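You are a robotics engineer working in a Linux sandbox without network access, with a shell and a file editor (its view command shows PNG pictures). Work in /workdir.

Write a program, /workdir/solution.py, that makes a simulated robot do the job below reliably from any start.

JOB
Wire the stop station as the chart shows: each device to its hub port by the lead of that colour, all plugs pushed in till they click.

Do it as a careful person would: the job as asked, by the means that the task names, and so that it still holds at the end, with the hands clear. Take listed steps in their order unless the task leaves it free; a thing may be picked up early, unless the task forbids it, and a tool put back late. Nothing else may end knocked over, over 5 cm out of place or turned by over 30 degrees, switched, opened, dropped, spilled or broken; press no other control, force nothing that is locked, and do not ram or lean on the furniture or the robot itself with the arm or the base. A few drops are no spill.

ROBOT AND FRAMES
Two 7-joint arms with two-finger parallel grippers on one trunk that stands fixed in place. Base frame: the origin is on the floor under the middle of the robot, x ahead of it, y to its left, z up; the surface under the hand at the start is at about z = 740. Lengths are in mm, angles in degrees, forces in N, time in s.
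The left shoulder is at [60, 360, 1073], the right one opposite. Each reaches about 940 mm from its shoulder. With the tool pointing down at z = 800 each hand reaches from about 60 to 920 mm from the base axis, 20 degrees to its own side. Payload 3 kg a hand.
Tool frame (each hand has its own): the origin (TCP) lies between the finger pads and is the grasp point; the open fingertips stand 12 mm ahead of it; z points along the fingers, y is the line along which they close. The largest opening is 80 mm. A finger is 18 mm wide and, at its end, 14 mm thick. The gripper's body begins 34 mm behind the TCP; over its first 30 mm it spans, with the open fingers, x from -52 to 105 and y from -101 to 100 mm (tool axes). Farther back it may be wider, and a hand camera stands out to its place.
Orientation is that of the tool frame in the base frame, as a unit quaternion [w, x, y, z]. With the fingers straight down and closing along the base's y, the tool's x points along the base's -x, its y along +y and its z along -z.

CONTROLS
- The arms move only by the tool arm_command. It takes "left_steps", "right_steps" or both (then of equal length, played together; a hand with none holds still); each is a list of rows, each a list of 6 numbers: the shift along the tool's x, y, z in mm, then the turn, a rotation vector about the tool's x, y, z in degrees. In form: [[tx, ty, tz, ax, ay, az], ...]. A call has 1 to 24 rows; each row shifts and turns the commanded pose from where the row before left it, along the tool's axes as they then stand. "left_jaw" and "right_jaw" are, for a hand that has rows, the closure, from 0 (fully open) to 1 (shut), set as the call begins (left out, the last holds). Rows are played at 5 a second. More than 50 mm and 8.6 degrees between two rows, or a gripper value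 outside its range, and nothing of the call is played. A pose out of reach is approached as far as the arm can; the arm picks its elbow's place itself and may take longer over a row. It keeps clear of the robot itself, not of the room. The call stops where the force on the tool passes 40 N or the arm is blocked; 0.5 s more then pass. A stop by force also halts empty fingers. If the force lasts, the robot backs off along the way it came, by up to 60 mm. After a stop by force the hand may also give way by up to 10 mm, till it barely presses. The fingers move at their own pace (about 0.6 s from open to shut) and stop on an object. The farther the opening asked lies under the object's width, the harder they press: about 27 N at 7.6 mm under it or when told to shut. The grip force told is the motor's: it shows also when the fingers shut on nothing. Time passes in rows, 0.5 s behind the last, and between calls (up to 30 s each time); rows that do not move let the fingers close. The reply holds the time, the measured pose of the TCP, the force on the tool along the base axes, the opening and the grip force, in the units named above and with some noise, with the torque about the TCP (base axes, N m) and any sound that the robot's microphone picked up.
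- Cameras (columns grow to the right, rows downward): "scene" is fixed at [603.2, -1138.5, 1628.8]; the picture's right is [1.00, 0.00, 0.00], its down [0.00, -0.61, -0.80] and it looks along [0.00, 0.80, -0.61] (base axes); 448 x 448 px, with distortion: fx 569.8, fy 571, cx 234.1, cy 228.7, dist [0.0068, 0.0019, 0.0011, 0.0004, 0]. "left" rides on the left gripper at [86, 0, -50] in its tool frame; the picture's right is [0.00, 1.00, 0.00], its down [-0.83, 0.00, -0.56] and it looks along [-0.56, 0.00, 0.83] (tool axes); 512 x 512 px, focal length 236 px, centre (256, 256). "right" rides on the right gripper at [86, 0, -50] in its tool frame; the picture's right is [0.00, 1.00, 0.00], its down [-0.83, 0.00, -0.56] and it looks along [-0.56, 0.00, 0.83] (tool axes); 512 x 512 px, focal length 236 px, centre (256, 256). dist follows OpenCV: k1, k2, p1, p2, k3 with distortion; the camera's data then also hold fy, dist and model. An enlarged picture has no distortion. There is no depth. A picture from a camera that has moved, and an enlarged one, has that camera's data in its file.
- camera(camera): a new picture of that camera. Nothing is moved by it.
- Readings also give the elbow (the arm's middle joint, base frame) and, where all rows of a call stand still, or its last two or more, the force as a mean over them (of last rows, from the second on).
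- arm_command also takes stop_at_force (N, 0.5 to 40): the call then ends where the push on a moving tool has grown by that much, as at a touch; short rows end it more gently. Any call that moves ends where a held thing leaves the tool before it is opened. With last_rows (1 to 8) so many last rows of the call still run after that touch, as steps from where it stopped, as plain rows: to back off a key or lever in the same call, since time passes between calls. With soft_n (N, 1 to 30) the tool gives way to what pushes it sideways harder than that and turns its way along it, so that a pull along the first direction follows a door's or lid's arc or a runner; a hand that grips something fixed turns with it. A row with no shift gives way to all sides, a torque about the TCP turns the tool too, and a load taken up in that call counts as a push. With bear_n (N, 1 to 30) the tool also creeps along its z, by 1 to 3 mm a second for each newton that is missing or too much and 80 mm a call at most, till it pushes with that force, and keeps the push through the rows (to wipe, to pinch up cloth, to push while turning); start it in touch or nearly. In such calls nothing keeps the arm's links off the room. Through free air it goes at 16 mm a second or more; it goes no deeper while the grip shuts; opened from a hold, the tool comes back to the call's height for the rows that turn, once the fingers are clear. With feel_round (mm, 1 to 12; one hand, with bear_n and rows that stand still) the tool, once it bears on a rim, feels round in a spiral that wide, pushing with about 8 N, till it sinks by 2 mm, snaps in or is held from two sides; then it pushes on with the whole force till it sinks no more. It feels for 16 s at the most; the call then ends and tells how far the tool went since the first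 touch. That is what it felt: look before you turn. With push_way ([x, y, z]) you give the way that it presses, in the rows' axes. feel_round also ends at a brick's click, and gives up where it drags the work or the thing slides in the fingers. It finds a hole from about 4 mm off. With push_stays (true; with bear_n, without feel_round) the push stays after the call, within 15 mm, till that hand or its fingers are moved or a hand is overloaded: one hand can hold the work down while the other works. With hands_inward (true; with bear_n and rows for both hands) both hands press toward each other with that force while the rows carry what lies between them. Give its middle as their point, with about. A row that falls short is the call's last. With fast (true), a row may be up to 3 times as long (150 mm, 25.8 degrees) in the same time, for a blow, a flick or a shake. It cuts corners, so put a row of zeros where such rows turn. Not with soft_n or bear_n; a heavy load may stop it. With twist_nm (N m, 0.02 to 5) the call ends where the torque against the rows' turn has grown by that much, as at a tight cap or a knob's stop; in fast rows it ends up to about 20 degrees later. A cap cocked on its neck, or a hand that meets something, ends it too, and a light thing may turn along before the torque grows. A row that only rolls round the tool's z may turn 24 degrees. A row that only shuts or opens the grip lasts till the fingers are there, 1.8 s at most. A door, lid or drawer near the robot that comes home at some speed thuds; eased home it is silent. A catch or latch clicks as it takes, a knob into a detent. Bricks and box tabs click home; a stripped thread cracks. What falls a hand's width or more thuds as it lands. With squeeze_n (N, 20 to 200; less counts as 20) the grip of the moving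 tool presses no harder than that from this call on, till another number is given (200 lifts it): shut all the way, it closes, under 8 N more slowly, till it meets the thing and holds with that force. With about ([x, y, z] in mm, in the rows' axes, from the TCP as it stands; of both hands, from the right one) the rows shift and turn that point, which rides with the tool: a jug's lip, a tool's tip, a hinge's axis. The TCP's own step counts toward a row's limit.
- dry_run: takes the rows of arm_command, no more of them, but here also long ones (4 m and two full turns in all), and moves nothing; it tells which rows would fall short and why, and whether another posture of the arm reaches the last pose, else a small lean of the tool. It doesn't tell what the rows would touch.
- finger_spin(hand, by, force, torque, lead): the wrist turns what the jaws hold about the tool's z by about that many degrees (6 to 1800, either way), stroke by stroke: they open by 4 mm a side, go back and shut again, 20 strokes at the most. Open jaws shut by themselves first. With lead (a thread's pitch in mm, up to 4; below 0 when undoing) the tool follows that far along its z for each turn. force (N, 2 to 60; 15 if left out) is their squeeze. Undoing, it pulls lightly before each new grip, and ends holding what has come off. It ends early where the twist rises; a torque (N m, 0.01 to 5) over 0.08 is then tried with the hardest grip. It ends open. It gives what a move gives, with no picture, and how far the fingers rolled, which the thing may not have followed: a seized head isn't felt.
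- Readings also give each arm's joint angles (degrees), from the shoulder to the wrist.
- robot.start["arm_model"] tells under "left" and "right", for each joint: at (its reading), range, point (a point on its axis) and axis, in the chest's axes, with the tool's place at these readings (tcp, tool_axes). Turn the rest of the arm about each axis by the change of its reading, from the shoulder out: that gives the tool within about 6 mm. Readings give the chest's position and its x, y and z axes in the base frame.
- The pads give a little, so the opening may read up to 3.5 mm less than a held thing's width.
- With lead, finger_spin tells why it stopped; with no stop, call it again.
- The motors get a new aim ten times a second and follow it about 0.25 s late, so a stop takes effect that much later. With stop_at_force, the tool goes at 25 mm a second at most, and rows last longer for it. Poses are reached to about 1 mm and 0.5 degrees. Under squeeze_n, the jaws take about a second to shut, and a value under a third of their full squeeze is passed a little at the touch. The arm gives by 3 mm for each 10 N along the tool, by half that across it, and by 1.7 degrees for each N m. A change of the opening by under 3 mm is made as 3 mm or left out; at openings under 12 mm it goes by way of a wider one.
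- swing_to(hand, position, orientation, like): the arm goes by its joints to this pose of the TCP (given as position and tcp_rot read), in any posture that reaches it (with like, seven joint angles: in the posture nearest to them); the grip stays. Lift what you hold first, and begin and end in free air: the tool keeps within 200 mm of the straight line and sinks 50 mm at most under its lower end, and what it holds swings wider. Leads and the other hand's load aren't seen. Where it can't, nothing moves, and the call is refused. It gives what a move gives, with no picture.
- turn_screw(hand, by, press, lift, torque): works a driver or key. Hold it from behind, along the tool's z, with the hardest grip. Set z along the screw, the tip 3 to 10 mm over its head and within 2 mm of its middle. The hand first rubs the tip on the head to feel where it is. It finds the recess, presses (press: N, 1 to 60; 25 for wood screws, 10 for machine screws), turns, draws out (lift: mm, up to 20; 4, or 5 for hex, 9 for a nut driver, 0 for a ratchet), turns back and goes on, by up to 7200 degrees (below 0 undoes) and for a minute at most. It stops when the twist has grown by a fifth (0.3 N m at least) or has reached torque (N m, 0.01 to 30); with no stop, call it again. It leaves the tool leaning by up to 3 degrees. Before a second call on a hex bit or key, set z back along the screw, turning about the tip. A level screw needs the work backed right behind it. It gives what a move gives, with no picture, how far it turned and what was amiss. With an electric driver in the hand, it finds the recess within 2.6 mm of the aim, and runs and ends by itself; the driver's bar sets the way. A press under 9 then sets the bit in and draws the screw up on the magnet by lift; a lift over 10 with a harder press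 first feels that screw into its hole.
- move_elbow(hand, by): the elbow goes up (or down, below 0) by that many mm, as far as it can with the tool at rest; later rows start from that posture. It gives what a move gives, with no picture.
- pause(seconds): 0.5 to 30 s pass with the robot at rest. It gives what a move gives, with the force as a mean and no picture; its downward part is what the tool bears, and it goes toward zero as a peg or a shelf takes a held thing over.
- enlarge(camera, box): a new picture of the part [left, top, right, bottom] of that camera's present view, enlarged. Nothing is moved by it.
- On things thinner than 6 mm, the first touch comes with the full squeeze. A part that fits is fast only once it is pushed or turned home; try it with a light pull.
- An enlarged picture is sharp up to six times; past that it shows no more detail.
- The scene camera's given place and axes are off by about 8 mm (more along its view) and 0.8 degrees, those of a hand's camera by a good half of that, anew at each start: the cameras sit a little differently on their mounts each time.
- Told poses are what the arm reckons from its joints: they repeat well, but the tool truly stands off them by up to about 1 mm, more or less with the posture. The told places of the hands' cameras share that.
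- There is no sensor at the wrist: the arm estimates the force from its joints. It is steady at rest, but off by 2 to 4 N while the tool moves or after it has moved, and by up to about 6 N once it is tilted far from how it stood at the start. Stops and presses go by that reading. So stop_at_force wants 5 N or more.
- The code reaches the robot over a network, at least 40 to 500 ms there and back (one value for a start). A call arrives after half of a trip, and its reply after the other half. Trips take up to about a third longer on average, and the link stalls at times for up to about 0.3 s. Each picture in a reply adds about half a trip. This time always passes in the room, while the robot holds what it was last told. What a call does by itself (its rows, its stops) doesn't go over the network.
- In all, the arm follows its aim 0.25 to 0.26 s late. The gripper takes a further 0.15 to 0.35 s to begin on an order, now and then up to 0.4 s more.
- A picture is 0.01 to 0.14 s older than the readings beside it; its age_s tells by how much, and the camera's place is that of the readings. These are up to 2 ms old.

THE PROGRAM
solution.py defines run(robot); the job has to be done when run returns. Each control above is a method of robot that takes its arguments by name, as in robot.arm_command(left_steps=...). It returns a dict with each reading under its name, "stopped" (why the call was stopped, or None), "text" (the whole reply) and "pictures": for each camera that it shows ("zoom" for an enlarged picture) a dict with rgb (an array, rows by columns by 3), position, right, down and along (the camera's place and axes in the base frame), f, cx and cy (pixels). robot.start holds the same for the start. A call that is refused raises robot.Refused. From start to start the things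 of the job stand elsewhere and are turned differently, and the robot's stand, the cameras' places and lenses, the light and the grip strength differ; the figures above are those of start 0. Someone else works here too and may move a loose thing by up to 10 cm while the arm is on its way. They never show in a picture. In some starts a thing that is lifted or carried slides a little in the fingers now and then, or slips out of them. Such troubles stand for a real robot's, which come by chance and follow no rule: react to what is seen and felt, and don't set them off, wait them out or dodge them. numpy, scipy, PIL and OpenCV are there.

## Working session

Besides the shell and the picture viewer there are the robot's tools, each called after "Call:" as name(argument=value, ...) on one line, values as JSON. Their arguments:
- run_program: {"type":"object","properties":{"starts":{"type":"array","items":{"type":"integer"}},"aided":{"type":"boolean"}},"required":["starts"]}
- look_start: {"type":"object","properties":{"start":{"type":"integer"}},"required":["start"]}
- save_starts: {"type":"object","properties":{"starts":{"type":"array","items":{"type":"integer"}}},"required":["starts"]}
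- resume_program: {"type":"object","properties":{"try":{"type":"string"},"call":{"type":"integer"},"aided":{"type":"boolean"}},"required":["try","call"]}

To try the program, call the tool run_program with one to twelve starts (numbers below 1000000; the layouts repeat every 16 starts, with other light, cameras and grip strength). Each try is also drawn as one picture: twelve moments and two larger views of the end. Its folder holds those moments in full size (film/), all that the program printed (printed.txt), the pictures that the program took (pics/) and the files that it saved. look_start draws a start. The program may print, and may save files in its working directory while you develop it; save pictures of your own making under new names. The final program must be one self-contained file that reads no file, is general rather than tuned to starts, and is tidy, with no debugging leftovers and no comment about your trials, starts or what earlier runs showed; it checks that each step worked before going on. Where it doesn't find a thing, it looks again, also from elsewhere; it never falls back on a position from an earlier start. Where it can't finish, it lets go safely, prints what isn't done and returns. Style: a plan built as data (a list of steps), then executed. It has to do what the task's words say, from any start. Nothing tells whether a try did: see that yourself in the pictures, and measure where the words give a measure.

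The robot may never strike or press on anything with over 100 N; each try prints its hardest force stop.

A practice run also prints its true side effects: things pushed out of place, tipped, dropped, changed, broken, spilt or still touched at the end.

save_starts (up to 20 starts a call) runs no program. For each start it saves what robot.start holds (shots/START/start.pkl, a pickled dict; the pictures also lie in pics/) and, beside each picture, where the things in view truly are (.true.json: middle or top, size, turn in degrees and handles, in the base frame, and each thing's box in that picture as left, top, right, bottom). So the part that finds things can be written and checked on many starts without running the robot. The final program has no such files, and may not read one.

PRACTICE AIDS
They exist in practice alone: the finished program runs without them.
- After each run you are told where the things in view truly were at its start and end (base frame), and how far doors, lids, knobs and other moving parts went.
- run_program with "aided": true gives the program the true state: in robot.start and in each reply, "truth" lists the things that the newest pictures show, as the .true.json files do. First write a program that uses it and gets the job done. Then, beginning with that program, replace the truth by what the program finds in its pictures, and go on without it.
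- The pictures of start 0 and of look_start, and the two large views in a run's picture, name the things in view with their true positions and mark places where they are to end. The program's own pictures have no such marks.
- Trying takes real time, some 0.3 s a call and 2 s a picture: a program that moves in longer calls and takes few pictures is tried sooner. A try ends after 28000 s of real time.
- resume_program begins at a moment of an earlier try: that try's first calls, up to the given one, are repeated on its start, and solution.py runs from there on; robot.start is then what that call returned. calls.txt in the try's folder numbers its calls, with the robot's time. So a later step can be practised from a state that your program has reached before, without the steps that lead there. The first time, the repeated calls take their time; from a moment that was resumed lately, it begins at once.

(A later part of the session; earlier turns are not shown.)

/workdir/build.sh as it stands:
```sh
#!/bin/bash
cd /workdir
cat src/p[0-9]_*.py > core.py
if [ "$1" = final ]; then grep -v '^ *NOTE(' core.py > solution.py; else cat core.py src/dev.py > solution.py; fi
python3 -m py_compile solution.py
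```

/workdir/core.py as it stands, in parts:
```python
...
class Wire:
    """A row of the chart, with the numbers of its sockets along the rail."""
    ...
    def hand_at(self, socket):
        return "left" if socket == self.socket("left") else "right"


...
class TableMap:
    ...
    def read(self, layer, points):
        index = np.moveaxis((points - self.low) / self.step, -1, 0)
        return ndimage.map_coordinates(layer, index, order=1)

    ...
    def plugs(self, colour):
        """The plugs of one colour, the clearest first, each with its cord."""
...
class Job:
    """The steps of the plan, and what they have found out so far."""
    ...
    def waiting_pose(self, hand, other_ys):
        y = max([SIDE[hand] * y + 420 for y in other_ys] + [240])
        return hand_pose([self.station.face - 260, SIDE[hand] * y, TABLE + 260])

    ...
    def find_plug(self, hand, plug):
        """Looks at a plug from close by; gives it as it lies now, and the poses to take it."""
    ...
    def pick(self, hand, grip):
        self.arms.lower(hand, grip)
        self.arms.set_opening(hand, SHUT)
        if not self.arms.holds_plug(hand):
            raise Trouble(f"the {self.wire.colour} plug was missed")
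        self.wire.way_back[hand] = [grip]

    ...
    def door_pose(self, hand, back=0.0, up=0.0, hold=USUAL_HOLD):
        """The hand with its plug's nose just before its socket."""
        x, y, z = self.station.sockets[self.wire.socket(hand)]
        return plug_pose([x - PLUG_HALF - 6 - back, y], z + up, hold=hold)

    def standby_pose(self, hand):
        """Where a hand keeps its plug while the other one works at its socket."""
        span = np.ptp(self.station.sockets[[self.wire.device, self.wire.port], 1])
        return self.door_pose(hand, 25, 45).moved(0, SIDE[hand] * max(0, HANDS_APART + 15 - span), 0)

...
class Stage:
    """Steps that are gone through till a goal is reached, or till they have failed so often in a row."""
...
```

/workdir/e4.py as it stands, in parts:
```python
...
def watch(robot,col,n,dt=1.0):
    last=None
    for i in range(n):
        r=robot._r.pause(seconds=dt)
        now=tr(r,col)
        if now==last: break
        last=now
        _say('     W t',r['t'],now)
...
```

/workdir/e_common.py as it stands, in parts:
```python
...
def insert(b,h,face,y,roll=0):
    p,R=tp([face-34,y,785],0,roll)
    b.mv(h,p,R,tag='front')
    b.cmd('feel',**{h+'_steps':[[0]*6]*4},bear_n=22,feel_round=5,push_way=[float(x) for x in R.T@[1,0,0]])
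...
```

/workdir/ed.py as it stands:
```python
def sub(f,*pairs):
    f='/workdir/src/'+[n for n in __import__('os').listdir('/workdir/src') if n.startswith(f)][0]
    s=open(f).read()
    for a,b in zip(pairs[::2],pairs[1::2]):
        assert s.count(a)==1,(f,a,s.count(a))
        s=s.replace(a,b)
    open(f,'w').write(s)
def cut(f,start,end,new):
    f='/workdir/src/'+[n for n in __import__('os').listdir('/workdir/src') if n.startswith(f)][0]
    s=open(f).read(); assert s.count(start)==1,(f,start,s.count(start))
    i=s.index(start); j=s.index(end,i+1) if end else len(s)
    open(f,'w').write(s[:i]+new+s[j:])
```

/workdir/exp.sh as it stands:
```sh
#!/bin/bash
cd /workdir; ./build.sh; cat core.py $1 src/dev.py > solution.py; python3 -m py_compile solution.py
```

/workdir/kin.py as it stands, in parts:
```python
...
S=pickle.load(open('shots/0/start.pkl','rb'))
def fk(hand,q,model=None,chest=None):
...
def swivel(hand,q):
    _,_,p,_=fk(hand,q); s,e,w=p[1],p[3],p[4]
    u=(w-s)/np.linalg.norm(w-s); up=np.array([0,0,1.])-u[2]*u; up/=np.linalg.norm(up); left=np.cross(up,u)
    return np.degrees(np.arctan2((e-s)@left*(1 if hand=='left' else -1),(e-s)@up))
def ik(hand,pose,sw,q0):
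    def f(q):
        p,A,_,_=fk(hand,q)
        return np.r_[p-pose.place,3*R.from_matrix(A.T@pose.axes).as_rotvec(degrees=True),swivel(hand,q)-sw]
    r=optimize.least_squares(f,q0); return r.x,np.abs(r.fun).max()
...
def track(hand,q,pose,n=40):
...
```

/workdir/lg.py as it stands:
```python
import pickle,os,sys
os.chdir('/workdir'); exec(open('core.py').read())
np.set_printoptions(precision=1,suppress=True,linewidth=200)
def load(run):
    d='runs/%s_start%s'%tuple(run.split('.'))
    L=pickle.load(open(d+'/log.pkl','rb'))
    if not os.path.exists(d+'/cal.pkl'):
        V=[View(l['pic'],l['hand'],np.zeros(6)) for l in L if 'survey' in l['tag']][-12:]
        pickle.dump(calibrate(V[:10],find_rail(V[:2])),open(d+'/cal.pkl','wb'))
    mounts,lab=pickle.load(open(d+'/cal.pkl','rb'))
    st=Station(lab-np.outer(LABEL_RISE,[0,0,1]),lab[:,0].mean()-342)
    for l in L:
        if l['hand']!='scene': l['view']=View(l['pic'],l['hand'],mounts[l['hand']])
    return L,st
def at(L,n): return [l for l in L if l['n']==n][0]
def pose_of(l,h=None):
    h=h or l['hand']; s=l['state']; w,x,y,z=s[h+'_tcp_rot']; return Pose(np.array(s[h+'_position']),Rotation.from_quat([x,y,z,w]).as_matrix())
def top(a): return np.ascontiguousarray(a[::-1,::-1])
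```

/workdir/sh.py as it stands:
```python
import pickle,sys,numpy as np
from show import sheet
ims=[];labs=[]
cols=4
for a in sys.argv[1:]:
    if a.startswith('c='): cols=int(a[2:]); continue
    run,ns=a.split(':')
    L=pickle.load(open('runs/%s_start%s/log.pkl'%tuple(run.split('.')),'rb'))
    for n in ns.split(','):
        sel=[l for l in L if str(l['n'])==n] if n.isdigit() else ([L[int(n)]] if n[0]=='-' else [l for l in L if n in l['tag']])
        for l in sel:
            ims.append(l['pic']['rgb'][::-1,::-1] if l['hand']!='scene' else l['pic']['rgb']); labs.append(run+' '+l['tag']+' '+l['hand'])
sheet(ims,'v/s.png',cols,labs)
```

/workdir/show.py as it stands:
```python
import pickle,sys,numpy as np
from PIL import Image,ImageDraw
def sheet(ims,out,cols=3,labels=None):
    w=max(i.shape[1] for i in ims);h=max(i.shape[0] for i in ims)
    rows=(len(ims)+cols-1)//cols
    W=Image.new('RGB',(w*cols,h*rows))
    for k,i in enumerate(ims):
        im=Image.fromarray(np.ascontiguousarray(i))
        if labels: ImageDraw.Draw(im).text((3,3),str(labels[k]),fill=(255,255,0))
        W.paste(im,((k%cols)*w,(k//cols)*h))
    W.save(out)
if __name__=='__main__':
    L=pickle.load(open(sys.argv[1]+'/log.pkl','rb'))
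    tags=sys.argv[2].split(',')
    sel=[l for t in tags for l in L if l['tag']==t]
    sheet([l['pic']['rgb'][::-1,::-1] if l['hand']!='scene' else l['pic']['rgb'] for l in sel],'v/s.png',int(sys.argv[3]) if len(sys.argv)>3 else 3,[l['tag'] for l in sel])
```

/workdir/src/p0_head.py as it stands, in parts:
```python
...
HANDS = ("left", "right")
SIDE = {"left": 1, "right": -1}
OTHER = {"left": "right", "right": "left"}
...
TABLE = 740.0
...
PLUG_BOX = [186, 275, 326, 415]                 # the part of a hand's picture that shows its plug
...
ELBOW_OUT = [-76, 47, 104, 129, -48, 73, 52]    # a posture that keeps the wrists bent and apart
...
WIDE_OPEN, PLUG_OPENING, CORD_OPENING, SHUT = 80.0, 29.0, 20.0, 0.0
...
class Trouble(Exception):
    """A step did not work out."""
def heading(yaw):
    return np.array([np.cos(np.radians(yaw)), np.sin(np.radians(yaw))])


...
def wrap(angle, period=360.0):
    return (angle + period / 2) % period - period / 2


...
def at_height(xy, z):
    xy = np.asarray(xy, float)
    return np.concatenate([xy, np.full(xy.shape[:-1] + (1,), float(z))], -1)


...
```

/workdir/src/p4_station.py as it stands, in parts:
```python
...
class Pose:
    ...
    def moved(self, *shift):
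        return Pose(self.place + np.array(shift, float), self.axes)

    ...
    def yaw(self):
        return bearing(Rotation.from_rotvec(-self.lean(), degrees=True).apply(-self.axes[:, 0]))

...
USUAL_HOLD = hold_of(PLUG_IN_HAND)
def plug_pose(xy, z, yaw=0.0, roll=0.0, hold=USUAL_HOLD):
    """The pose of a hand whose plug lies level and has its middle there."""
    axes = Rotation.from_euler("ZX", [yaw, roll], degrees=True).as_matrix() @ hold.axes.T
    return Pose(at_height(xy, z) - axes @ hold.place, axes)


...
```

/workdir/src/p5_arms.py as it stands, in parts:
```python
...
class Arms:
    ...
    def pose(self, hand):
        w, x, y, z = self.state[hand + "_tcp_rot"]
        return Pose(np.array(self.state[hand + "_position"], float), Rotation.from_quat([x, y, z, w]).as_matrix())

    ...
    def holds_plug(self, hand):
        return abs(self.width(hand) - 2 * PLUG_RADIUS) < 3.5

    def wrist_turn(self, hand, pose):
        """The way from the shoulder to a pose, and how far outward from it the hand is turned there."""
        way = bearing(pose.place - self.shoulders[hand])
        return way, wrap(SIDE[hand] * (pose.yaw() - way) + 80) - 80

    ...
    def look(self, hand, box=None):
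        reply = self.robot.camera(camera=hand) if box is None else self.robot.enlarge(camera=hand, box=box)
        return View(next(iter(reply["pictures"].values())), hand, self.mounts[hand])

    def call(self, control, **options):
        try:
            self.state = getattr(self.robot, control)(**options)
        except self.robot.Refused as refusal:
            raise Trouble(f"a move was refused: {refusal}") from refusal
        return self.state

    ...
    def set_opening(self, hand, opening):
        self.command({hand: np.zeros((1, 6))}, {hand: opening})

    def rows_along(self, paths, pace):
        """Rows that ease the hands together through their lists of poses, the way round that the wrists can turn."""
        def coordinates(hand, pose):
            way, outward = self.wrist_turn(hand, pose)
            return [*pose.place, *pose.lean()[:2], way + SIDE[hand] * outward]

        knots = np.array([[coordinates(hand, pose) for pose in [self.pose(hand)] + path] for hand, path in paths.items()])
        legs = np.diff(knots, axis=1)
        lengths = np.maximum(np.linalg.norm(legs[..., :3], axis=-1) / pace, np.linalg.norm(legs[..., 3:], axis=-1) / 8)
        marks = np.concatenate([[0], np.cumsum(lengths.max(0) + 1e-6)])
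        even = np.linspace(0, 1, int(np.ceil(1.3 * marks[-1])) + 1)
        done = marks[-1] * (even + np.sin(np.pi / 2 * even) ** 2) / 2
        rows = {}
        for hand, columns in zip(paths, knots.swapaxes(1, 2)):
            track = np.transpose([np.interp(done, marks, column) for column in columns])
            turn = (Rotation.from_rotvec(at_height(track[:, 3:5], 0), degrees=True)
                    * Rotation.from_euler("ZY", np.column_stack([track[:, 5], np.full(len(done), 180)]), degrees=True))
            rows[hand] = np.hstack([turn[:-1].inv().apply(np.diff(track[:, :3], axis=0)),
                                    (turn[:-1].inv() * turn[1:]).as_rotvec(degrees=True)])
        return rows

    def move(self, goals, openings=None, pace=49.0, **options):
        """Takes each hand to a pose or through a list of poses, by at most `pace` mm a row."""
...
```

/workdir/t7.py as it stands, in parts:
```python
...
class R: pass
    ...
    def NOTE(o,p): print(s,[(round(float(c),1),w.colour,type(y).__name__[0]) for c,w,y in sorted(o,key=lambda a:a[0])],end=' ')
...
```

View /workdir/v/s.png

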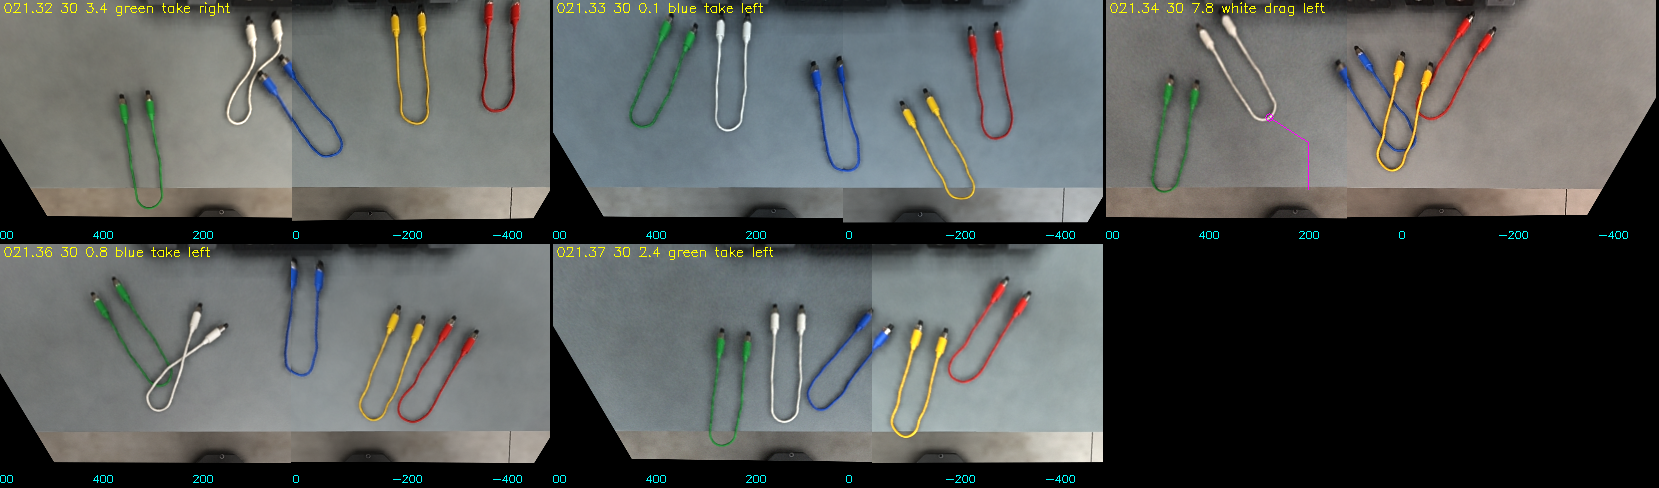

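View /workdir/start0/pics/000_scene.png

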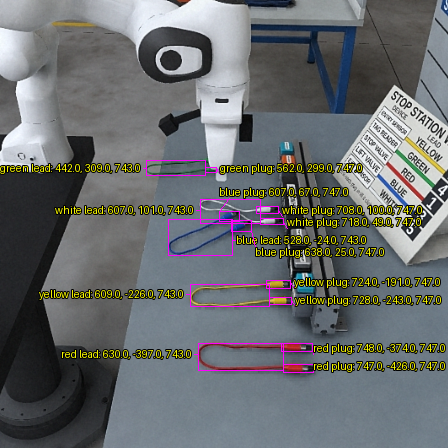

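```bash
cd /workdir && cat e10.py; python3 - <<'E'
import pickle
L=pickle.load(open('runs/023_start1/log.pkl','rb'))
print([(l['n'],l['tag'].split()[-1],l['hand']) for l in L][12:])
E
cat runs/023_start1/printed.txt | head -30
```

```text
def present(job, hand, goal, yaw, D, mid, aside, pace=25, wait=0, snap=False):
    arms, side, other = job.arms, SIDE[hand], OTHER[hand]
    hy = -20 * side
    def at(xy, z, y=hy, roll=0):
        return plug_pose(xy, TABLE + z, y, roll)
    here = arms.pose(hand)
    over = np.array(goal) + 25 * heading(yaw) + 70 * heading(hy)
    arms.move({other: job.waiting_pose(other, [goal[1] - side * 60])}, {other: PLUG_OPENING})
    arms.move({hand: [here.moved(0, 0, 60), at((here.place[:2] + over) / 2, 330), at(over, 450)]}, pace=pace)
    if wait:
        arms.robot.pause(seconds=wait)
    if snap:
        arms.move({other: hand_pose([over[0] - 80, over[1] - side * 330, TABLE + 190], side * 80, 60)})
        arms.look(other)
        arms.move({other: job.waiting_pose(other, [goal[1] - side * 60])})
    arms.move({hand: [at(over, 400), at(over - 0.6 * D * heading(yaw), (400 + mid) / 2 + 25), at(over - D * heading(yaw), mid)]}, pace=pace)
    arms.move({hand: at(np.array(goal) + turned(np.array([-aside[0], side * aside[1]]), yaw), 50, yaw - side * 15, -side * 10)}, pace=pace)
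    arms.move({other: plug_pose(np.array(goal) - 15 * heading(yaw), TABLE + 110, yaw)})
    m = job.close_look(other, np.array(goal))
    NOTE("", "RESULT", goal, yaw, D, mid, aside, *[p for p in m.plugs("blue")])


def trial(job):
    job.wires = [Wire("blue", 8, 4)]
    job.lay_out()
    job.way.first = "left"
    job.way.aside = plug_pose((560, 100), TABLE + 60)
    job.take_first_plug()
    present(job, "left", (560, 20), 0, 200, 250, (100, 230), snap=True)
    present(job, "left", (560, 20), 0, 200, 250, (100, 230))
    present(job, "left", (560, 20), 0, 260, 280, (100, 230))
    present(job, "left", (560, 20), 0, 260, 280, (100, 230), wait=2)
    present(job, "left", (560, 20), 0, 260, 200, (120, 200), pace=15)
    present(job, "left", (560, 20), 20, 260, 200, (70, 180))
    present(job, "left", (560, 20), 20, 200, 300, (70, 180))


PLAN = [PLAN[0], Stage("x", [trial], lambda job: job.wires, 1)]
[(24, 'trial', 'left'), (25, 'trial', 'right'), (28, 'trial', 'left'), (36, 'trial', 'right'), (41, 'trial', 'right'), (48, 'trial', 'right'), (55, 'trial', 'right'), (63, 'trial', 'right'), (71, 'trial', 'right'), (75, 'trial', 'left'), (76, 'trial', 'right')]
All leads are plugged in as the chart shows.
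```

```bash
cd /workdir && python3 sh.py c=4 023.1:36,41,48,55 && ls runs/023_start1 runs/023_start1/film && grep RESULT runs/023_start1/trace.txt
```

```text
runs/023_start1:
calls.txt
film
film.png
log.pkl
pics
printed.txt
solution.py
trace.txt

runs/023_start1/film:
00_0s.png
01_12s.png
02_30s.png
03_42s.png
04_55s.png
05_76s.png
06_89s.png
07_113s.png
08_131s.png
09_149s.png
10_181s.png
11_203s.png
  #  RESULT (560, 20) 0 200 250 (100, 230) plug(471,27,-39 deg,0.95)
  #  RESULT (560, 20) 0 200 250 (100, 230) plug(463,8,-36 deg,0.85)
  #  RESULT (560, 20) 0 260 280 (100, 230)
  #  RESULT (560, 20) 0 260 280 (100, 230)
  #  RESULT (560, 20) 0 260 200 (120, 200)
```

View /workdir/v/s.png

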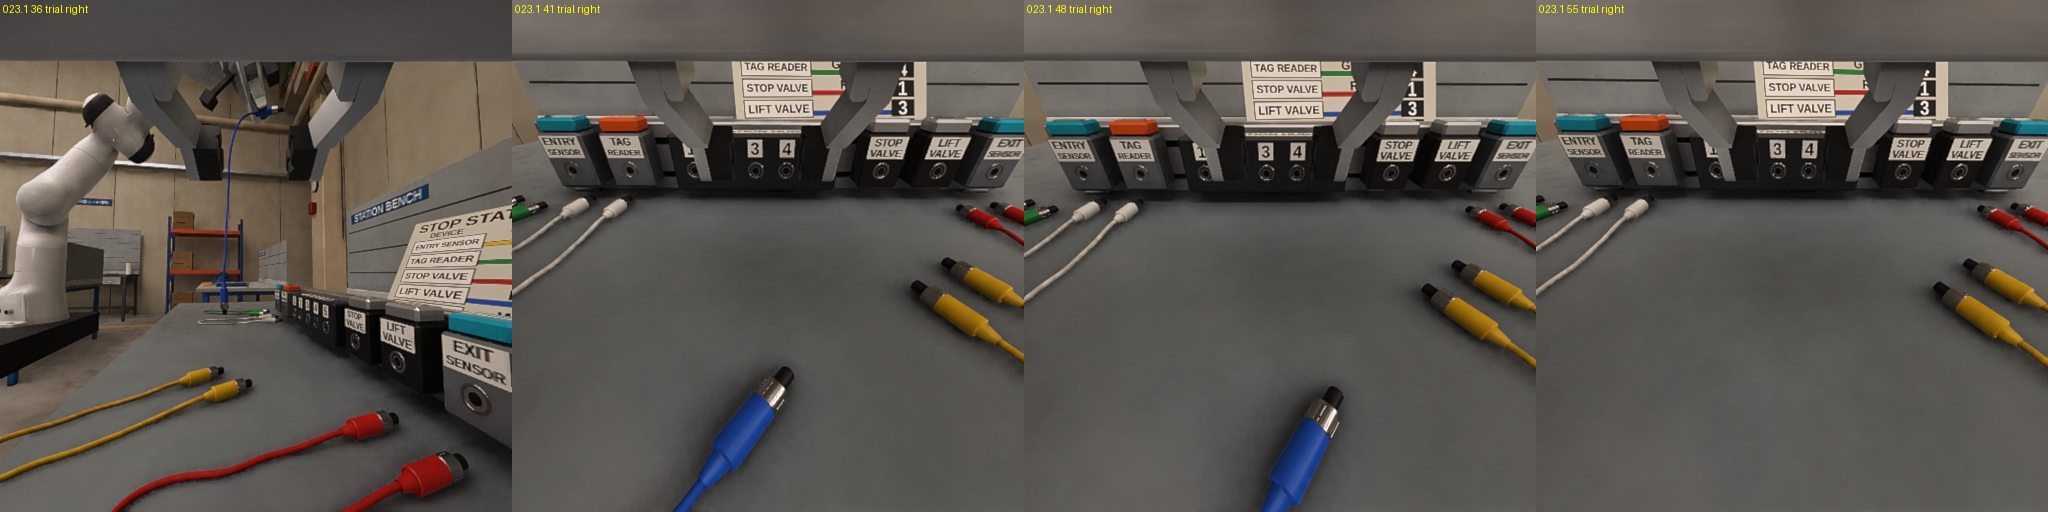

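```bash
cd /workdir && cat > t20.py <<'E'
exec(open('lg.py').read())
from kin import *
print(np.array(S['arm_model']['right']['range']).T, np.array(S['arm_model']['left']['range']).T)
def hang_pose(place,d,hold=USUAL_HOLD):
    # plug nose down, fingers pointing along bearing d
    axes=Rotation.from_euler("ZY",[d+180,90],degrees=True).as_matrix()@hold.axes.T
    return Pose(np.array(place,float)-axes@hold.place,axes)
for hand,side in SIDE.items():
    q0=np.array(ELBOW_OUT,float)
    for P in ((560,0,880),(560,side*100,880),(620,side*60,900)):
      for d in (90,120,150):
        p=hang_pose(P,-side*d)
        start=plug_pose((560,side*250),950)
        q,_=ik(hand,start,swivel(hand,q0),q0)
        qs=track(hand,q,p)
        print(hand,P,d,p.axes[:,2].round(2),q.round(),qs[-1].round(),round(swivel(hand,qs[-1])),'elbow',fk(hand,qs[-1])[2][3].round())
E
python3 t20.py
```

```text
[[-164.  -99. -164.    6. -164.  -33. -209.]
 [ 164.   99.  164.  174.  164.  179.  119.]] [[-164.  -99. -164.    6. -164.  -33. -209.]
 [ 164.   99.  164.  174.  164.  179.  119.]]
left (560, 0, 880) 90 [-0.  -0.9 -0.3] [-81.  49.  94. 141. -80.  52.  66.] [-51.  91.  71. 127. -38.  13. 112.] 84 elbow [ 320.  555. 1043.]
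left (560, 0, 880) 120 [-0.5 -0.8 -0.3] [-81.  49.  94. 141. -80.  52.  66.] [-43.  90.  77. 106. -19.  54.  88.] 83 elbow [ 346.  517. 1053.]
left (560, 0, 880) 150 [-0.8 -0.5 -0.3] [-81.  49.  94. 141. -80.  52.  66.] [-22.  86.  73.  74. -13.  94.  73.] 75 elbow [ 383.  405. 1071.]
left (560, 100, 880) 90 [-0.  -0.9 -0.3] [-81.  49.  94. 141. -80.  52.  66.] [-67.  90.  72. 132. -33.  23. 104.] 85 elbow [ 257.  619. 1045.]
left (560, 100, 880) 120 [-0.5 -0.8 -0.3] [-81.  49.  94. 141. -80.  52.  66.] [-55.  87.  76. 111. -18.  61.  84.] 80 elbow [ 306.  575. 1069.]
left (560, 100, 880) 150 [-0.8 -0.5 -0.3] [-81.  49.  94. 141. -80.  52.  66.] [-34.  83.  72.  82. -13.  97.  69.] 72 elbow [ 366.  474. 1088.]
left (620, 60, 900) 90 [-0.  -0.9 -0.3] [-81.  49.  94. 141. -80.  52.  66.] [-56.  91.  76. 120. -30.  25. 105.] 85 elbow [ 304.  575. 1047.]
left (620, 60, 900) 120 [-0.5 -0.8 -0.3] [-81.  49.  94. 141. -80.  52.  66.] [-43.  88.  78.  95. -15.  66.  85.] 81 elbow [ 345.  519. 1068.]
left (620, 60, 900) 150 [-0.8 -0.5 -0.3] [-81.  49.  94. 141. -80.  52.  66.] [-17.  86.  72.  53. -12. 109.  69.] 73 elbow [ 386.  375. 1068.]
right (560, 0, 880) 90 [ 0.   0.9 -0.3] [-81.  49.  94. 141. -80.  52.  66.] [-51.  91.  71. 127. -38.  13. 112.] 84 elbow [ 320. -555. 1043.]
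right (560, 0, 880) 120 [-0.5  0.8 -0.3] [-81.  49.  94. 141. -80.  52.  66.] [-43.  90.  77. 106. -19.  54.  88.] 83 elbow [ 346. -517. 1053.]
right (560, 0, 880) 150 [-0.8  0.5 -0.3] [-81.  49.  94. 141. -80.  52.  66.] [-22.  86.  73.  74. -13.  94.  73.] 75 elbow [ 383. -405. 1071.]
right (560, -100, 880) 90 [ 0.   0.9 -0.3] [-81.  49.  94. 141. -80.  52.  66.] [-67.  90.  72. 132. -33.  23. 104.] 85 elbow [ 257. -619. 1045.]
right (560, -100, 880) 120 [-0.5  0.8 -0.3] [-81.  49.  94. 141. -80.  52.  66.] [-55.  87.  76. 111. -18.  62.  84.] 80 elbow [ 306. -575. 1069.]
right (560, -100, 880) 150 [-0.8  0.5 -0.3] [-81.  49.  94. 141. -80.  52.  66.] [-34.  83.  72.  82. -13.  97.  69.] 72 elbow [ 366. -474. 1088.]
right (620, -60, 900) 90 [ 0.   0.9 -0.3] [-81.  49.  94. 141. -80.  52.  66.] [-56.  91.  76. 120. -30.  25. 105.] 85 elbow [ 304. -575. 1047.]
right (620, -60, 900) 120 [-0.5  0.8 -0.3] [-81.  49.  94. 141. -80.  52.  66.] [-43.  88.  78.  95. -15.  66.  85.] 81 elbow [ 345. -519. 1068.]
right (620, -60, 900) 150 [-0.8  0.5 -0.3] [-81.  49.  94. 141. -80.  52.  66.] [-17.  86.  72.  53. -12. 109.  69.] 73 elbow [ 386. -375. 1069.]
```

```bash
cd /workdir && cat > e12.py <<'E'

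def hang_pose(place, d, hold=USUAL_HOLD):
    axes = Rotation.from_euler("ZY", [d + 180, 90], degrees=True).as_matrix() @ hold.axes.T
    return Pose(np.array(place, float) - axes @ hold.place, axes)


def low_plug(rep, colour):
    ps = [t for t in rep.get("truth") or [] if t["name"].startswith(colour + " plug")]
    return min(ps, key=lambda t: t["centre"][2]) if ps else None


def take_first(job):
    arms, hand = job.arms, job.way.first
    plug = job.way.plugs[hand]
    arms.move({hand: plug_pose(plug.place, TABLE + 130, plug.yaw),
               OTHER[hand]: job.waiting_pose(OTHER[hand], [plug.place[1]])}, {hand: PLUG_OPENING})
    seen, grips = job.find_plug(hand, plug)
    if np.linalg.norm(seen.place - plug.place) > 15 or not grips:
        raise Trouble("moved")
    job.pick(hand, grips[0])


def catch(job):
    arms, hand, st = job.arms, job.way.first, job.station
    other, side, colour = OTHER[hand], SIDE[OTHER[hand]], job.wire.colour
    here = arms.pose(hand)
    y = st.sockets[[job.wire.device, job.wire.port], 1].mean() * 0.5
    top = plug_pose((st.face - 150, y), TABLE + 550)
    spot = np.array([st.face - 220, y, TABLE + 150])
    arms.move({hand: [here.moved(0, 0, 15), plug_pose(here.place[:2] * [0.8, 1] + [0.2 * (st.face - 150), 0], TABLE + 450), top]}, pace=25.0)
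    arms.move({other: hang_pose(spot - at_height(110 * heading(-side * 120), 0), -side * 120)}, {other: 60})
    for i in range(7):
        t = low_plug(arms.robot.camera(camera=other), colour) if i % 6 == 0 else low_plug(arms.call("pause", seconds=0.5), colour)
        NOTE("", "hang", arms.state["t"], t and np.array(t["centre"]) - spot, t and t.get("tilt"))
    t = low_plug(arms.robot.camera(camera="scene"), colour) or t
    spot = np.array(t["centre"])
    for back in (50, 0):
        arms.move({other: hang_pose(spot - at_height(back * heading(-side * 120), 0), -side * 120)}, pace=10.0)
        t = low_plug(arms.robot.camera(camera=other), colour)
        NOTE("", "near", t and np.array(t["centre"]) - spot, t and t.get("tilt"), arms.state[other + "_joint angles"])
    arms.look(other, PLUG_BOX)
    arms.set_opening(other, SHUT)
    arms.look(other, PLUG_BOX)
    job.wire.way_back = {}
    if not arms.holds_plug(other):
        raise Trouble("missed")


def carry(job):
    arms, hand = job.arms, job.wire.hand_at(job.wire.device)
    goals = {hand: job.door_pose(hand, 15, 45), OTHER[hand]: job.standby_pose(OTHER[hand])}
    first = job.way.first
    second = OTHER[first]
    a, b = arms.pose(first), arms.pose(second)
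    mid = (a.place + b.place) / 2
    via = {first: plug_pose((goals[first].place[0] - 30, mid[1] + SIDE[first] * 150), TABLE + 290),
           second: plug_pose((goals[first].place[0] - 30, mid[1] + SIDE[second] * 130), TABLE + 170)}
    arms.move({h: [via[h], goals[h]] for h in HANDS}, pace=25.0)
    arms.robot.camera(camera="scene")


def setup(job):
    job.wires = [Wire("yellow", 0, 3), Wire("green", 1, 5), Wire("red", 7, 2), Wire("blue", 8, 4), Wire("white", 9, 6)]


PLAN = [PLAN[0], Stage("x", [setup], lambda job: job.wires, 1),
        Stage("y", [Job.lay_out, take_first, catch, carry, Job.plug_into_device, Job.plug_into_hub], lambda job: len(job.station.wired) >= 3, 2)]
E
python3 - <<'E'
import sys; sys.path.insert(0,'/workdir')
from ed import *
sub('p5','np.linalg.norm(legs[..., 3:], axis=-1) / 8)','np.linalg.norm(legs[..., 3:], axis=-1) / 7.6)')
E
./exp.sh e12.py
```

```text
(no output)
```

Call:
run_program(starts=[1,5], aided=true)

```text
start 1: the program ran to its end; ended at 268 s after 153 calls; force stops 0; side effects: none; picture: runs/025_start1/film.png
truly, at the start (base frame, mm): yellow lead middle [452.0, -189.0, 743.0]; yellow plug middle [544.0, -111.0, 747.0], turned -62.0 degrees; yellow plug middle [569.0, -157.0, 747.0], turned -62.0 degrees; green lead middle [598.0, 397.0, 743.0]; green plug middle [716.0, 373.0, 747.0], turned -114.0 degrees; green plug middle [695.0, 325.0, 747.0], turned -114.0 degrees; red lead middle [576.0, -282.0, 743.0]; red plug middle [688.0, -237.0, 747.0], turned -81.0 degrees; red plug middle [697.0, -289.0, 747.0], turned -81.0 degrees; blue lead middle [510.0, 27.0, 743.0]; blue plug middle [620.0, 77.0, 747.0], turned -78.0 degrees; blue plug middle [630.0, 26.0, 747.0], turned -78.0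 degrees; white lead middle [597.0, 246.0, 743.0]; white plug middle [716.0, 265.0, 747.0], turned -93.0 degrees; white plug middle [713.0, 213.0, 747.0], turned -93.0 degrees
truly, at the end (base frame, mm): yellow lead middle [452.0, -186.0, 743.0]; yellow plug middle [544.0, -111.0, 747.0], turned -63.0 degrees; yellow plug middle [571.0, -156.0, 748.0], turned -65.0 degrees; red lead middle [576.0, -282.0, 743.0]; red plug middle [688.0, -237.0, 747.0], turned -81.0 degrees; red plug middle [697.0, -289.0, 747.0], turned -81.0 degrees; blue lead middle [631.0, -82.0, 766.0]; blue plug middle [726.0, 34.0, 785.0], turned -89.0 degrees; blue plug middle [727.0, -205.0, 785.0], turned 90.0 degrees; white lead middle [492.0, -19.0, 743.0]; white plug middle [546.0, 123.0, 748.0], turned -36.0 degrees; white plug middle [629.0, -62.0, 748.0], turned -85.0 degrees
Not done: y. The yellow lead is not in. The green lead is not in. The red lead is not in. The white lead is not in.

start 5: the program ran to its end; ended at 164 s after 96 calls; force stops 0; side effects: none; picture: runs/025_start5/film.png
truly, at the start (base frame, mm): yellow lead middle [471.0, -118.0, 743.0]; yellow plug middle [591.0, -127.0, 747.0], turned -107.0 degrees; yellow plug middle [576.0, -177.0, 747.0], turned -107.0 degrees; green lead middle [453.0, 253.0, 743.0]; green plug middle [573.0, 264.0, 747.0], turned -97.0 degrees; green plug middle [567.0, 213.0, 747.0], turned -97.0 degrees; red lead middle [568.0, -248.0, 743.0]; red plug middle [680.0, -291.0, 747.0], turned -123.0 degrees; red plug middle [652.0, -334.0, 747.0], turned -123.0 degrees; blue lead middle [513.0, 33.0, 743.0]; blue plug middle [621.0, -20.0, 747.0], turned -129.0 degrees; blue plug middle [588.0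, -60.0, 747.0], turned -129.0 degrees; white lead middle [502.0, 135.0, 743.0]; white plug middle [620.0, 158.0, 747.0], turned -91.0 degrees; white plug middle [619.0, 106.0, 747.0], turned -91.0 degrees
truly, at the end (base frame, mm): yellow lead middle [475.0, -24.0, 749.0]; yellow plug middle [555.0, 52.0, 757.0], turned 155.0 degrees; yellow plug middle [536.0, 82.0, 748.0], turned 135.0 degrees; green lead middle [489.0, 164.0, 746.0]; green plug middle [569.0, 63.0, 749.0], turned -159.0 degrees; green plug middle [482.0, 44.0, 748.0], turned -161.0 degrees; red lead middle [568.0, -248.0, 743.0]; red plug middle [680.0, -291.0, 747.0], turned -123.0 degrees; red plug middle [652.0, -334.0, 747.0], turned -123.0 degrees; blue lead middle [514.0, 31.0, 743.0]; blue plug middle [625.0, -21.0, 748.0], turned -127.0 degrees; blue plug middle [589.0, -60.0, 748.0], turned -127.0 degrees; white lead middle [502.0, 134.0, 743.0]; white plug middle [621.0, 157.0, 748.0], turned -90.0 degrees; white plug middle [619.0, 107.0, 748.0], turned -92.0 degrees
Not done: y. The yellow lead is not in. The green lead is not in. The red lead is not in. The blue lead is not in. The white lead is not in.
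```

```bash
cd /workdir && python3 sm.py 025; grep -h -E "hang|near|SHORT" runs/025_start*/trace.txt | cut -c1-200
```

```text
start1 (1) Not done: y. The yellow lead is not in. The green lead is not in. The red lead is not in. The white lead is not in. 
    25:blue-Tl(0.1) * * 71:white-Dl(4.8) 84:white-Tr(-4.9) 
    !89 take_first moved 
    93:white-Dl(-1.3) 105:white-Dl(-1.5) 117:white-Tr(-0.1) [short 139] 
    !145 catch missed 
    [thud 152]
start5 (5) Not done: y. The yellow lead is not in. The green lead is not in. The red lead is not in. The blue lead is not in. The white lead is not in. 
    25:green-Tl(2.3) 
    !51 catch missed 
    63:yellow-Tl(6.4) 
    !89 catch missed 
    [thud 95]
  #  hang 52.4 [ -4.  -29.3  42. ] 8
  #  hang 53.9 [-23.   -5.3  41. ] 4
  #  hang 55.1 [-27.   17.7  41. ] 0
  #  hang 56.3 [-1.  -3.3 39. ] 5
  #  hang 57.5 [ 14.  -26.3  41. ] 9
  #  hang 58.7 [ -7.  -11.3  40. ] 5
  #  hang 58.7 [  8.  -24.3  40. ] 9
  #  near [-27.  29.   0.] 2 [-55.2, 72.5, 74.9, 113.3, -1.5, 61.5, 77.3]
  #  near [-15.   7.   0.] 6 [-53.0, 73.0, 75.6, 117.7, -1.5, 55.2, 78.4]
  #  hang 213.6 [-6.  12.5 31. ] 5
  #  hang 215.1 [-24.  -15.5  32. ] 1
  #  hang 216.3 [-32.  -18.5  33. ] 2
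  #  hang 217.5 [-8.  21.5 32. ] 6
  #  hang 218.7 [12.  35.5 33. ] 9
  #  hang 219.9 [ 1.   2.5 30. ] 5
  #  hang 219.9 [10.  23.5 31. ] 8
  #  near [-23. -49.  -1.] 1 [-42.7, 80.0, 76.5, 109.6, -7.9, 52.4, 84.7]
SHORT ['left hand out of reach, approached as far as the arm can: row 4 (row 4: joint 2, 7 at its end (1 is at the shoulder); short by 1.0 mm and 5.0 degrees)'] [-42.5, 98.8, 84.2, 111.0, -34.8, 52.4,
  #  near [ -8. -25.  -2.] 4 [-42.5, 98.8, 84.2, 111.0, -34.8, 52.4, -208.7]
151 t 265.0 r [587.4, -81.7, 947.0] F [-0.2, -4.1, 0.6] w 14.0  held [10.6 -0.4 -8. ] tilt 90 stopped in row 15 (right hand): the force on the tool changed by as much as was asked (hand on the other a
  #  hang 50.3 [ -6.4 -42.7  35. ] 8
  #  hang 51.6 [15.6 20.3 31. ] 7
  #  hang 52.7 [-5.4 29.3 32. ] 5
  #  hang 53.8 [-31.4 -37.7  37. ] 7
  #  hang 54.9 [-17.4 -40.7  35. ] 8
  #  hang 56.0 [ 4.6 20.3 31. ] 6
  #  hang 56.0 [-2.4  0.3 31. ] 4
  #  near [21. 56. -6.] 4 [-53.3, 70.2, 74.8, 119.7, 1.5, 54.3, 76.4]
  #  near [ 6. 10. -2.] 7 [-50.0, 71.1, 75.5, 122.9, 1.7, 47.7, 77.7]
57 t 89.6 l [583.2, 23.7, 945.5] F [0.7, 1.0, 3.1] w 13.8  held [10.9  0.4 -8.4] tilt 90 stopped in row 16 (left hand): the force on the tool changed by as much as was asked (hand on the other arm); t
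  #  hang 124.4 [ -0.4 -44.5  39. ] 9
  #  hang 125.7 [ -1.4 -16.5  35. ] 6
  #  hang 126.8 [-15.4  26.5  36. ] 3
  #  hang 127.9 [-15.4 -11.5  36. ] 3
  #  hang 129.0 [ -2.4 -37.5  38. ] 8
  #  hang 130.1 [-2.4  3.5 34. ] 4
  #  hang 130.1 [-0.4 -8.5 35. ] 5
  #  near [-6. 47. -1.] 4 [-43.6, 73.7, 74.3, 111.8, -0.2, 52.3, 79.9]
  #  near [-6. 43. -1.] 4 [-40.4, 74.5, 75.0, 114.5, -0.4, 46.2, 81.0]
94 t 161.0 l [589.2, 63.5, 1004.8] F [1.4, 1.2, 1.8] w 14.0  held [ 9.9  0.5 -6.7] tilt 90 stopped in row 24 (left hand): the force on the tool changed by as much as was asked (hand on the other arm);
```

```bash
cd /workdir && grep -n -A22 "# catch" runs/025_start1/trace.txt | head -60 | cut -c1-170
```

```text
58:  # catch
59-32 t 46.4 l [592.0, 37.7, 1231.4] F [-1.1, -0.7, 1.0] w 14.0  held [12.   0.4 -8.4] tilt 90  
60-33 t 48.5 l [585.7, -40.1, 1298.4] F [0.2, 0.4, -0.3] w 14.0  held [12.3  1.1 -8.4] tilt 90  
61-34 t 52.4 r [582.8, -144.5, 898.8] F [-0.2, -1.2, -1.2] w 59.9   
62-35 camera right
63-  #  hang 52.4 [ -4.  -29.3  42. ] 8
64-  #  hang 53.9 [-23.   -5.3  41. ] 4
65-  #  hang 55.1 [-27.   17.7  41. ] 0
66-  #  hang 56.3 [-1.  -3.3 39. ] 5
67-  #  hang 57.5 [ 14.  -26.3  41. ] 9
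68-  #  hang 58.7 [ -7.  -11.3  40. ] 5
69-41 camera right
70-  #  hang 58.7 [  8.  -24.3  40. ] 9
71-42 camera scene
72-43 t 61.5 r [563.6, -114.5, 939.8] F [1.0, -0.4, -2.7] w 59.9   
73-44 camera right
74-  #  near [-27.  29.   0.] 2 [-55.2, 72.5, 74.9, 113.3, -1.5, 61.5, 77.3]
75-45 t 63.9 r [538.0, -72.3, 938.3] F [-0.5, -0.9, 1.1] w 59.9   
76-46 camera right
77-  #  near [-15.   7.   0.] 6 [-53.0, 73.0, 75.6, 117.7, -1.5, 55.2, 78.4]
78-47 enlarge right
79-48 t 66.0 r [538.2, -72.5, 938.6] F [-0.5, -1.0, 1.2] w 13.7  held [ 8.6  0.1 -8.6] tilt 8  
80-49 enlarge right
--
229:  # catch
230-124 t 205.7 r [610.6, 165.2, 1209.5] F [-0.4, -1.5, -0.1] w 14.0  held [11.4 -0.2 -8.5] tilt 90  
231-125 t 209.4 r [585.7, -81.6, 1297.9] F [-1.1, -0.8, -1.0] w 14.0  held [11.3 -0.4 -8.9] tilt 90  
232-126 t 213.6 l [581.0, 20.3, 899.0] F [-3.8, 5.5, 1.4] w 59.9   
233-127 camera left
234-  #  hang 213.6 [-6.  12.5 31. ] 5
235-  #  hang 215.1 [-24.  -15.5  32. ] 1
236-  #  hang 216.3 [-32.  -18.5  33. ] 2
237-  #  hang 217.5 [-8.  21.5 32. ] 6
238-  #  hang 218.7 [12.  35.5 33. ] 9
239-  #  hang 219.9 [ 1.   2.5 30. ] 5
240-133 camera left
241-  #  hang 219.9 [10.  23.5 31. ] 8
242-134 camera scene
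243-135 t 222.4 l [555.7, 2.3, 932.7] F [-2.9, 4.1, -0.4] w 59.9   
244-136 camera left
245-  #  near [-23. -49.  -1.] 1 [-42.7, 80.0, 76.5, 109.6, -7.9, 52.4, 84.7]
246-137 t 228.2 l [546.4, -13.6, 932.3] F [-3.2, 4.8, -0.4] w 59.9   
247-138 t 233.7 l [534.8, -33.8, 931.8] F [-2.5, 4.5, 1.0] w 59.9   
248-139 t 235.2 l [532.3, -36.6, 933.6] F [-2.1, 4.9, 0.7] w 59.9   
249-SHORT ['left hand out of reach, approached as far as the arm can: row 4 (row 4: joint 2, 7 at its end (1 is at the shoulder); short by 1.0 mm and 5.0 degrees)'] [-42.
250-140 camera left
251-  #  near [ -8. -25.  -2.] 4 [-42.5, 98.8, 84.2, 111.0, -34.8, 52.4, -208.7]
```

```bash
cd /workdir && python3 - <<'E'
import pickle
L=pickle.load(open('runs/025_start1/log.pkl','rb'))
print([(l['n'],l['tag'].split()[-1],l['hand']) for l in L][12:30])
E
```

```text
[(24, 'lay_out', 'left'), (25, 'lay_out', 'right'), (28, 'take_first', 'left'), (35, 'catch', 'right'), (41, 'catch', 'right'), (42, 'catch', 'scene'), (44, 'catch', 'right'), (46, 'catch', 'right'), (47, 'catch', 'right'), (49, 'catch', 'right'), (52, 'carry', 'scene'), (54, 'plug_into_device', 'right'), (62, 'plug_into_hub', 'left'), (69, 'lay_out', 'left'), (70, 'lay_out', 'right'), (73, 'lay_out', 'left'), (82, 'lay_out', 'left'), (83, 'lay_out', 'right')]
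```

```bash
cd /workdir && python3 sh.py c=4 025.1:35,42,44,46,47,49,52,54
```

```text
(no output)
```

View /workdir/v/s.png

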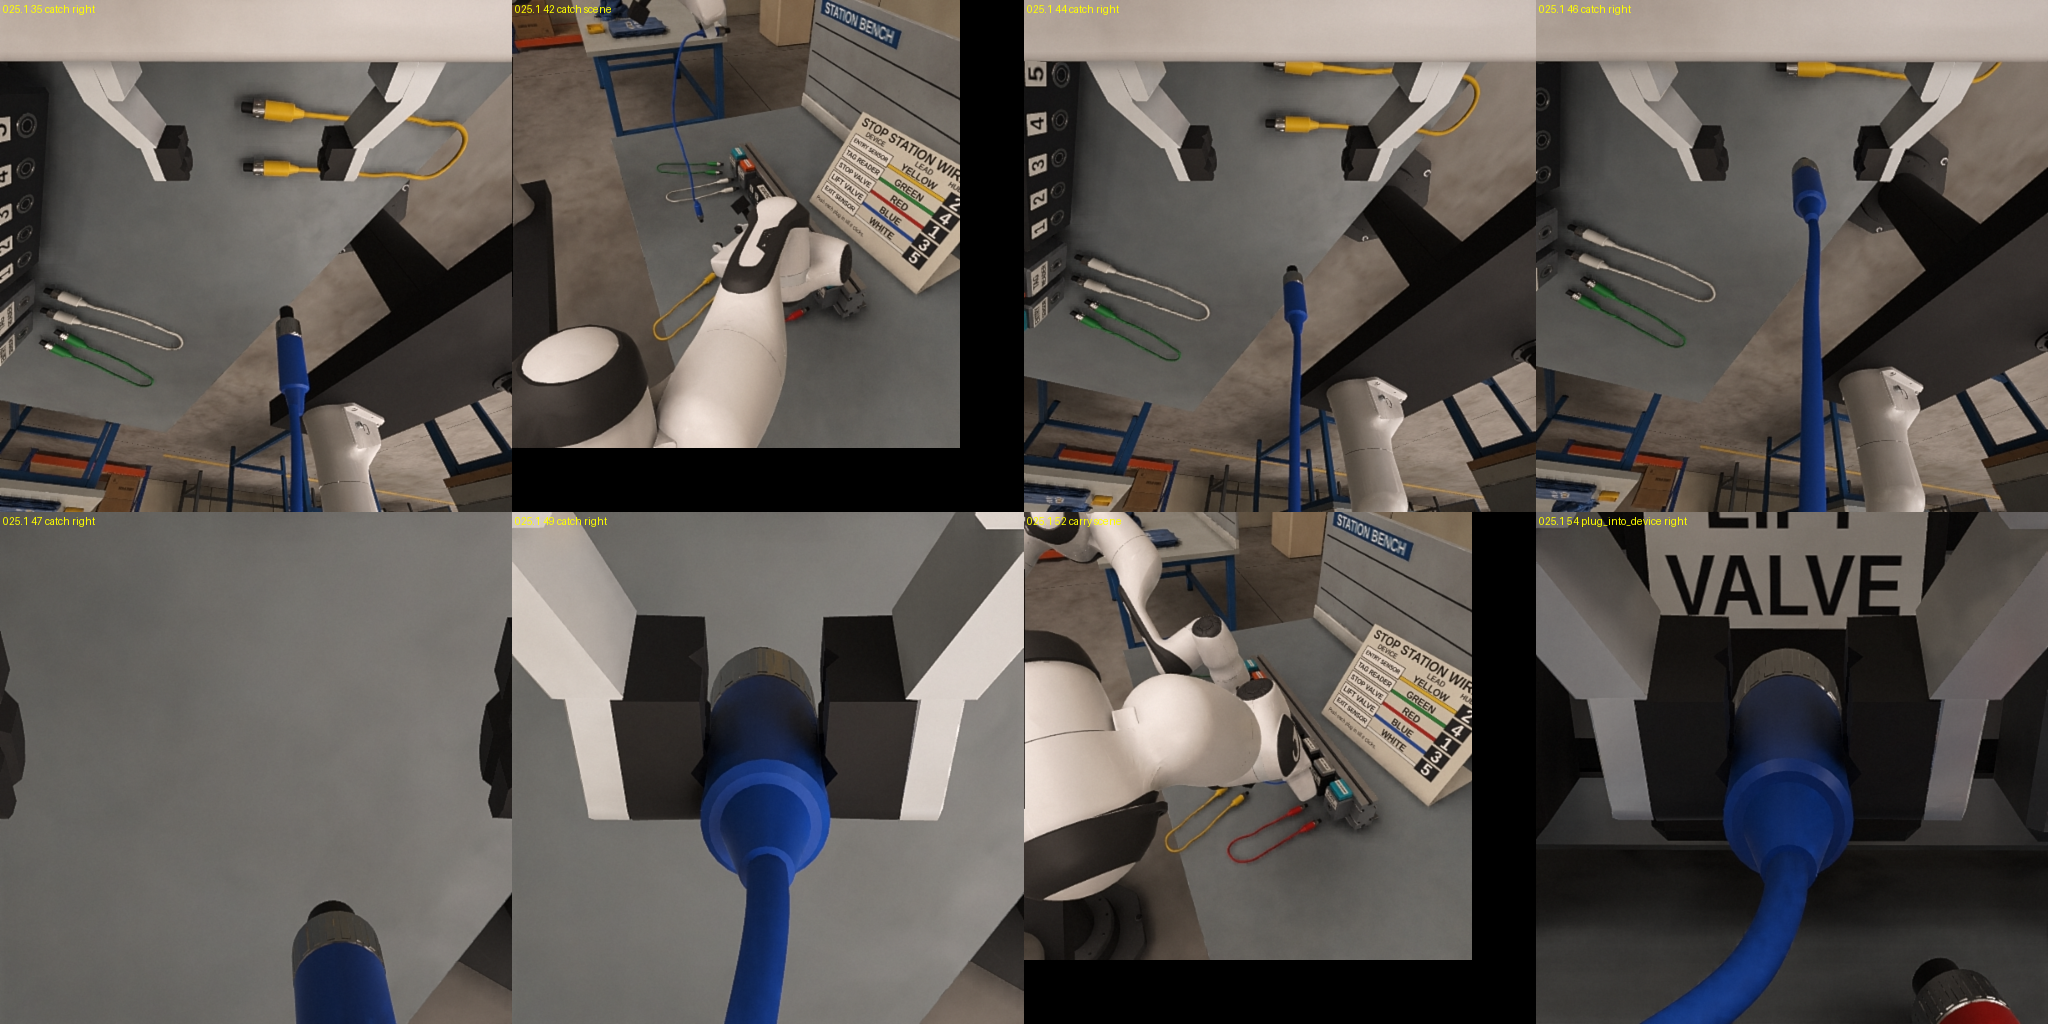

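```bash
cd /workdir && python3 - <<'E'
import sys; sys.path.insert(0,'/workdir')
from ed import *
sub('p5','wrap(SIDE[hand] * (pose.yaw() - way) + 80) - 80','wrap(SIDE[hand] * (pose.yaw() - way) + 55) - 55')
s=open('e12.py').read()
i=s.index('def catch'); j=s.index('def setup')
new='''def watch(job, tag, spot, n=6):
    arms, colour = job.arms, job.wire.colour
    arms.robot.camera(camera=OTHER[job.way.first])
    ts = [low_plug(arms.call("pause", seconds=0.5), colour) for _ in range(n)]
    ps = np.array([t["centre"] for t in ts if t]) - spot
    NOTE("", "hang", tag, ps.mean(0), "range", np.ptp(ps, axis=0), [t.get("tilt") for t in ts if t])
    return ps.mean(0) + spot


def catch(job):
    arms, hand, st = job.arms, job.way.first, job.station
    other, side, colour = OTHER[hand], SIDE[OTHER[hand]], job.wire.colour
    here = arms.pose(hand)
    top = plug_pose((st.face - 150, 0), TABLE + 500)
    spot = np.array([st.face - 220, 0, TABLE + 135])
    d = -side * 120
    arms.move({hand: [here.moved(0, 0, 15), plug_pose(here.place[:2] * [0.8, 1] + [0.2 * (st.face - 150), 0], TABLE + 450), top]}, pace=25.0)
    arms.move({other: hang_pose(spot - at_height(110 * heading(d), 0), d)}, {other: 60})
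    watch(job, "plain", spot, 4)
    for low, pace in ((380, 1.5), (388, 1.0), (370, 3.0)):
        arms.move({hand: top.moved(0, 0, low - 500)}, pace=15.0)
        arms.move({hand: top.moved(0, 0, 410 - 500)}, pace=pace)
        arms.move({hand: top}, pace=8.0)
        at = watch(job, "touch %s %s" % (low, pace), spot)
        if low != 370:
            arms.move({hand: [top.moved(20, 30, 0)]}); arms.move({hand: top})
    for back in (40, 0, -10, -20, -30):
        arms.move({other: hang_pose(at - at_height(back * heading(d), 0), d)}, pace=5.0)
        p = watch(job, "back %d" % back, at, 3)
        NOTE("", "hang along d", (p - at)[:2] @ heading(d) + back)
    arms.set_opening(other, SHUT)
    arms.look(other, PLUG_BOX)
    job.station.wired = [1, 2, 3]


'''
s=s[:i]+new+s[j:].replace(', carry, Job.plug_into_device, Job.plug_into_hub','').replace('>= 3, 2','>= 3, 1')
open('e13.py','w').write(s)
E
./exp.sh e13.py
```

```text
(no output)
```

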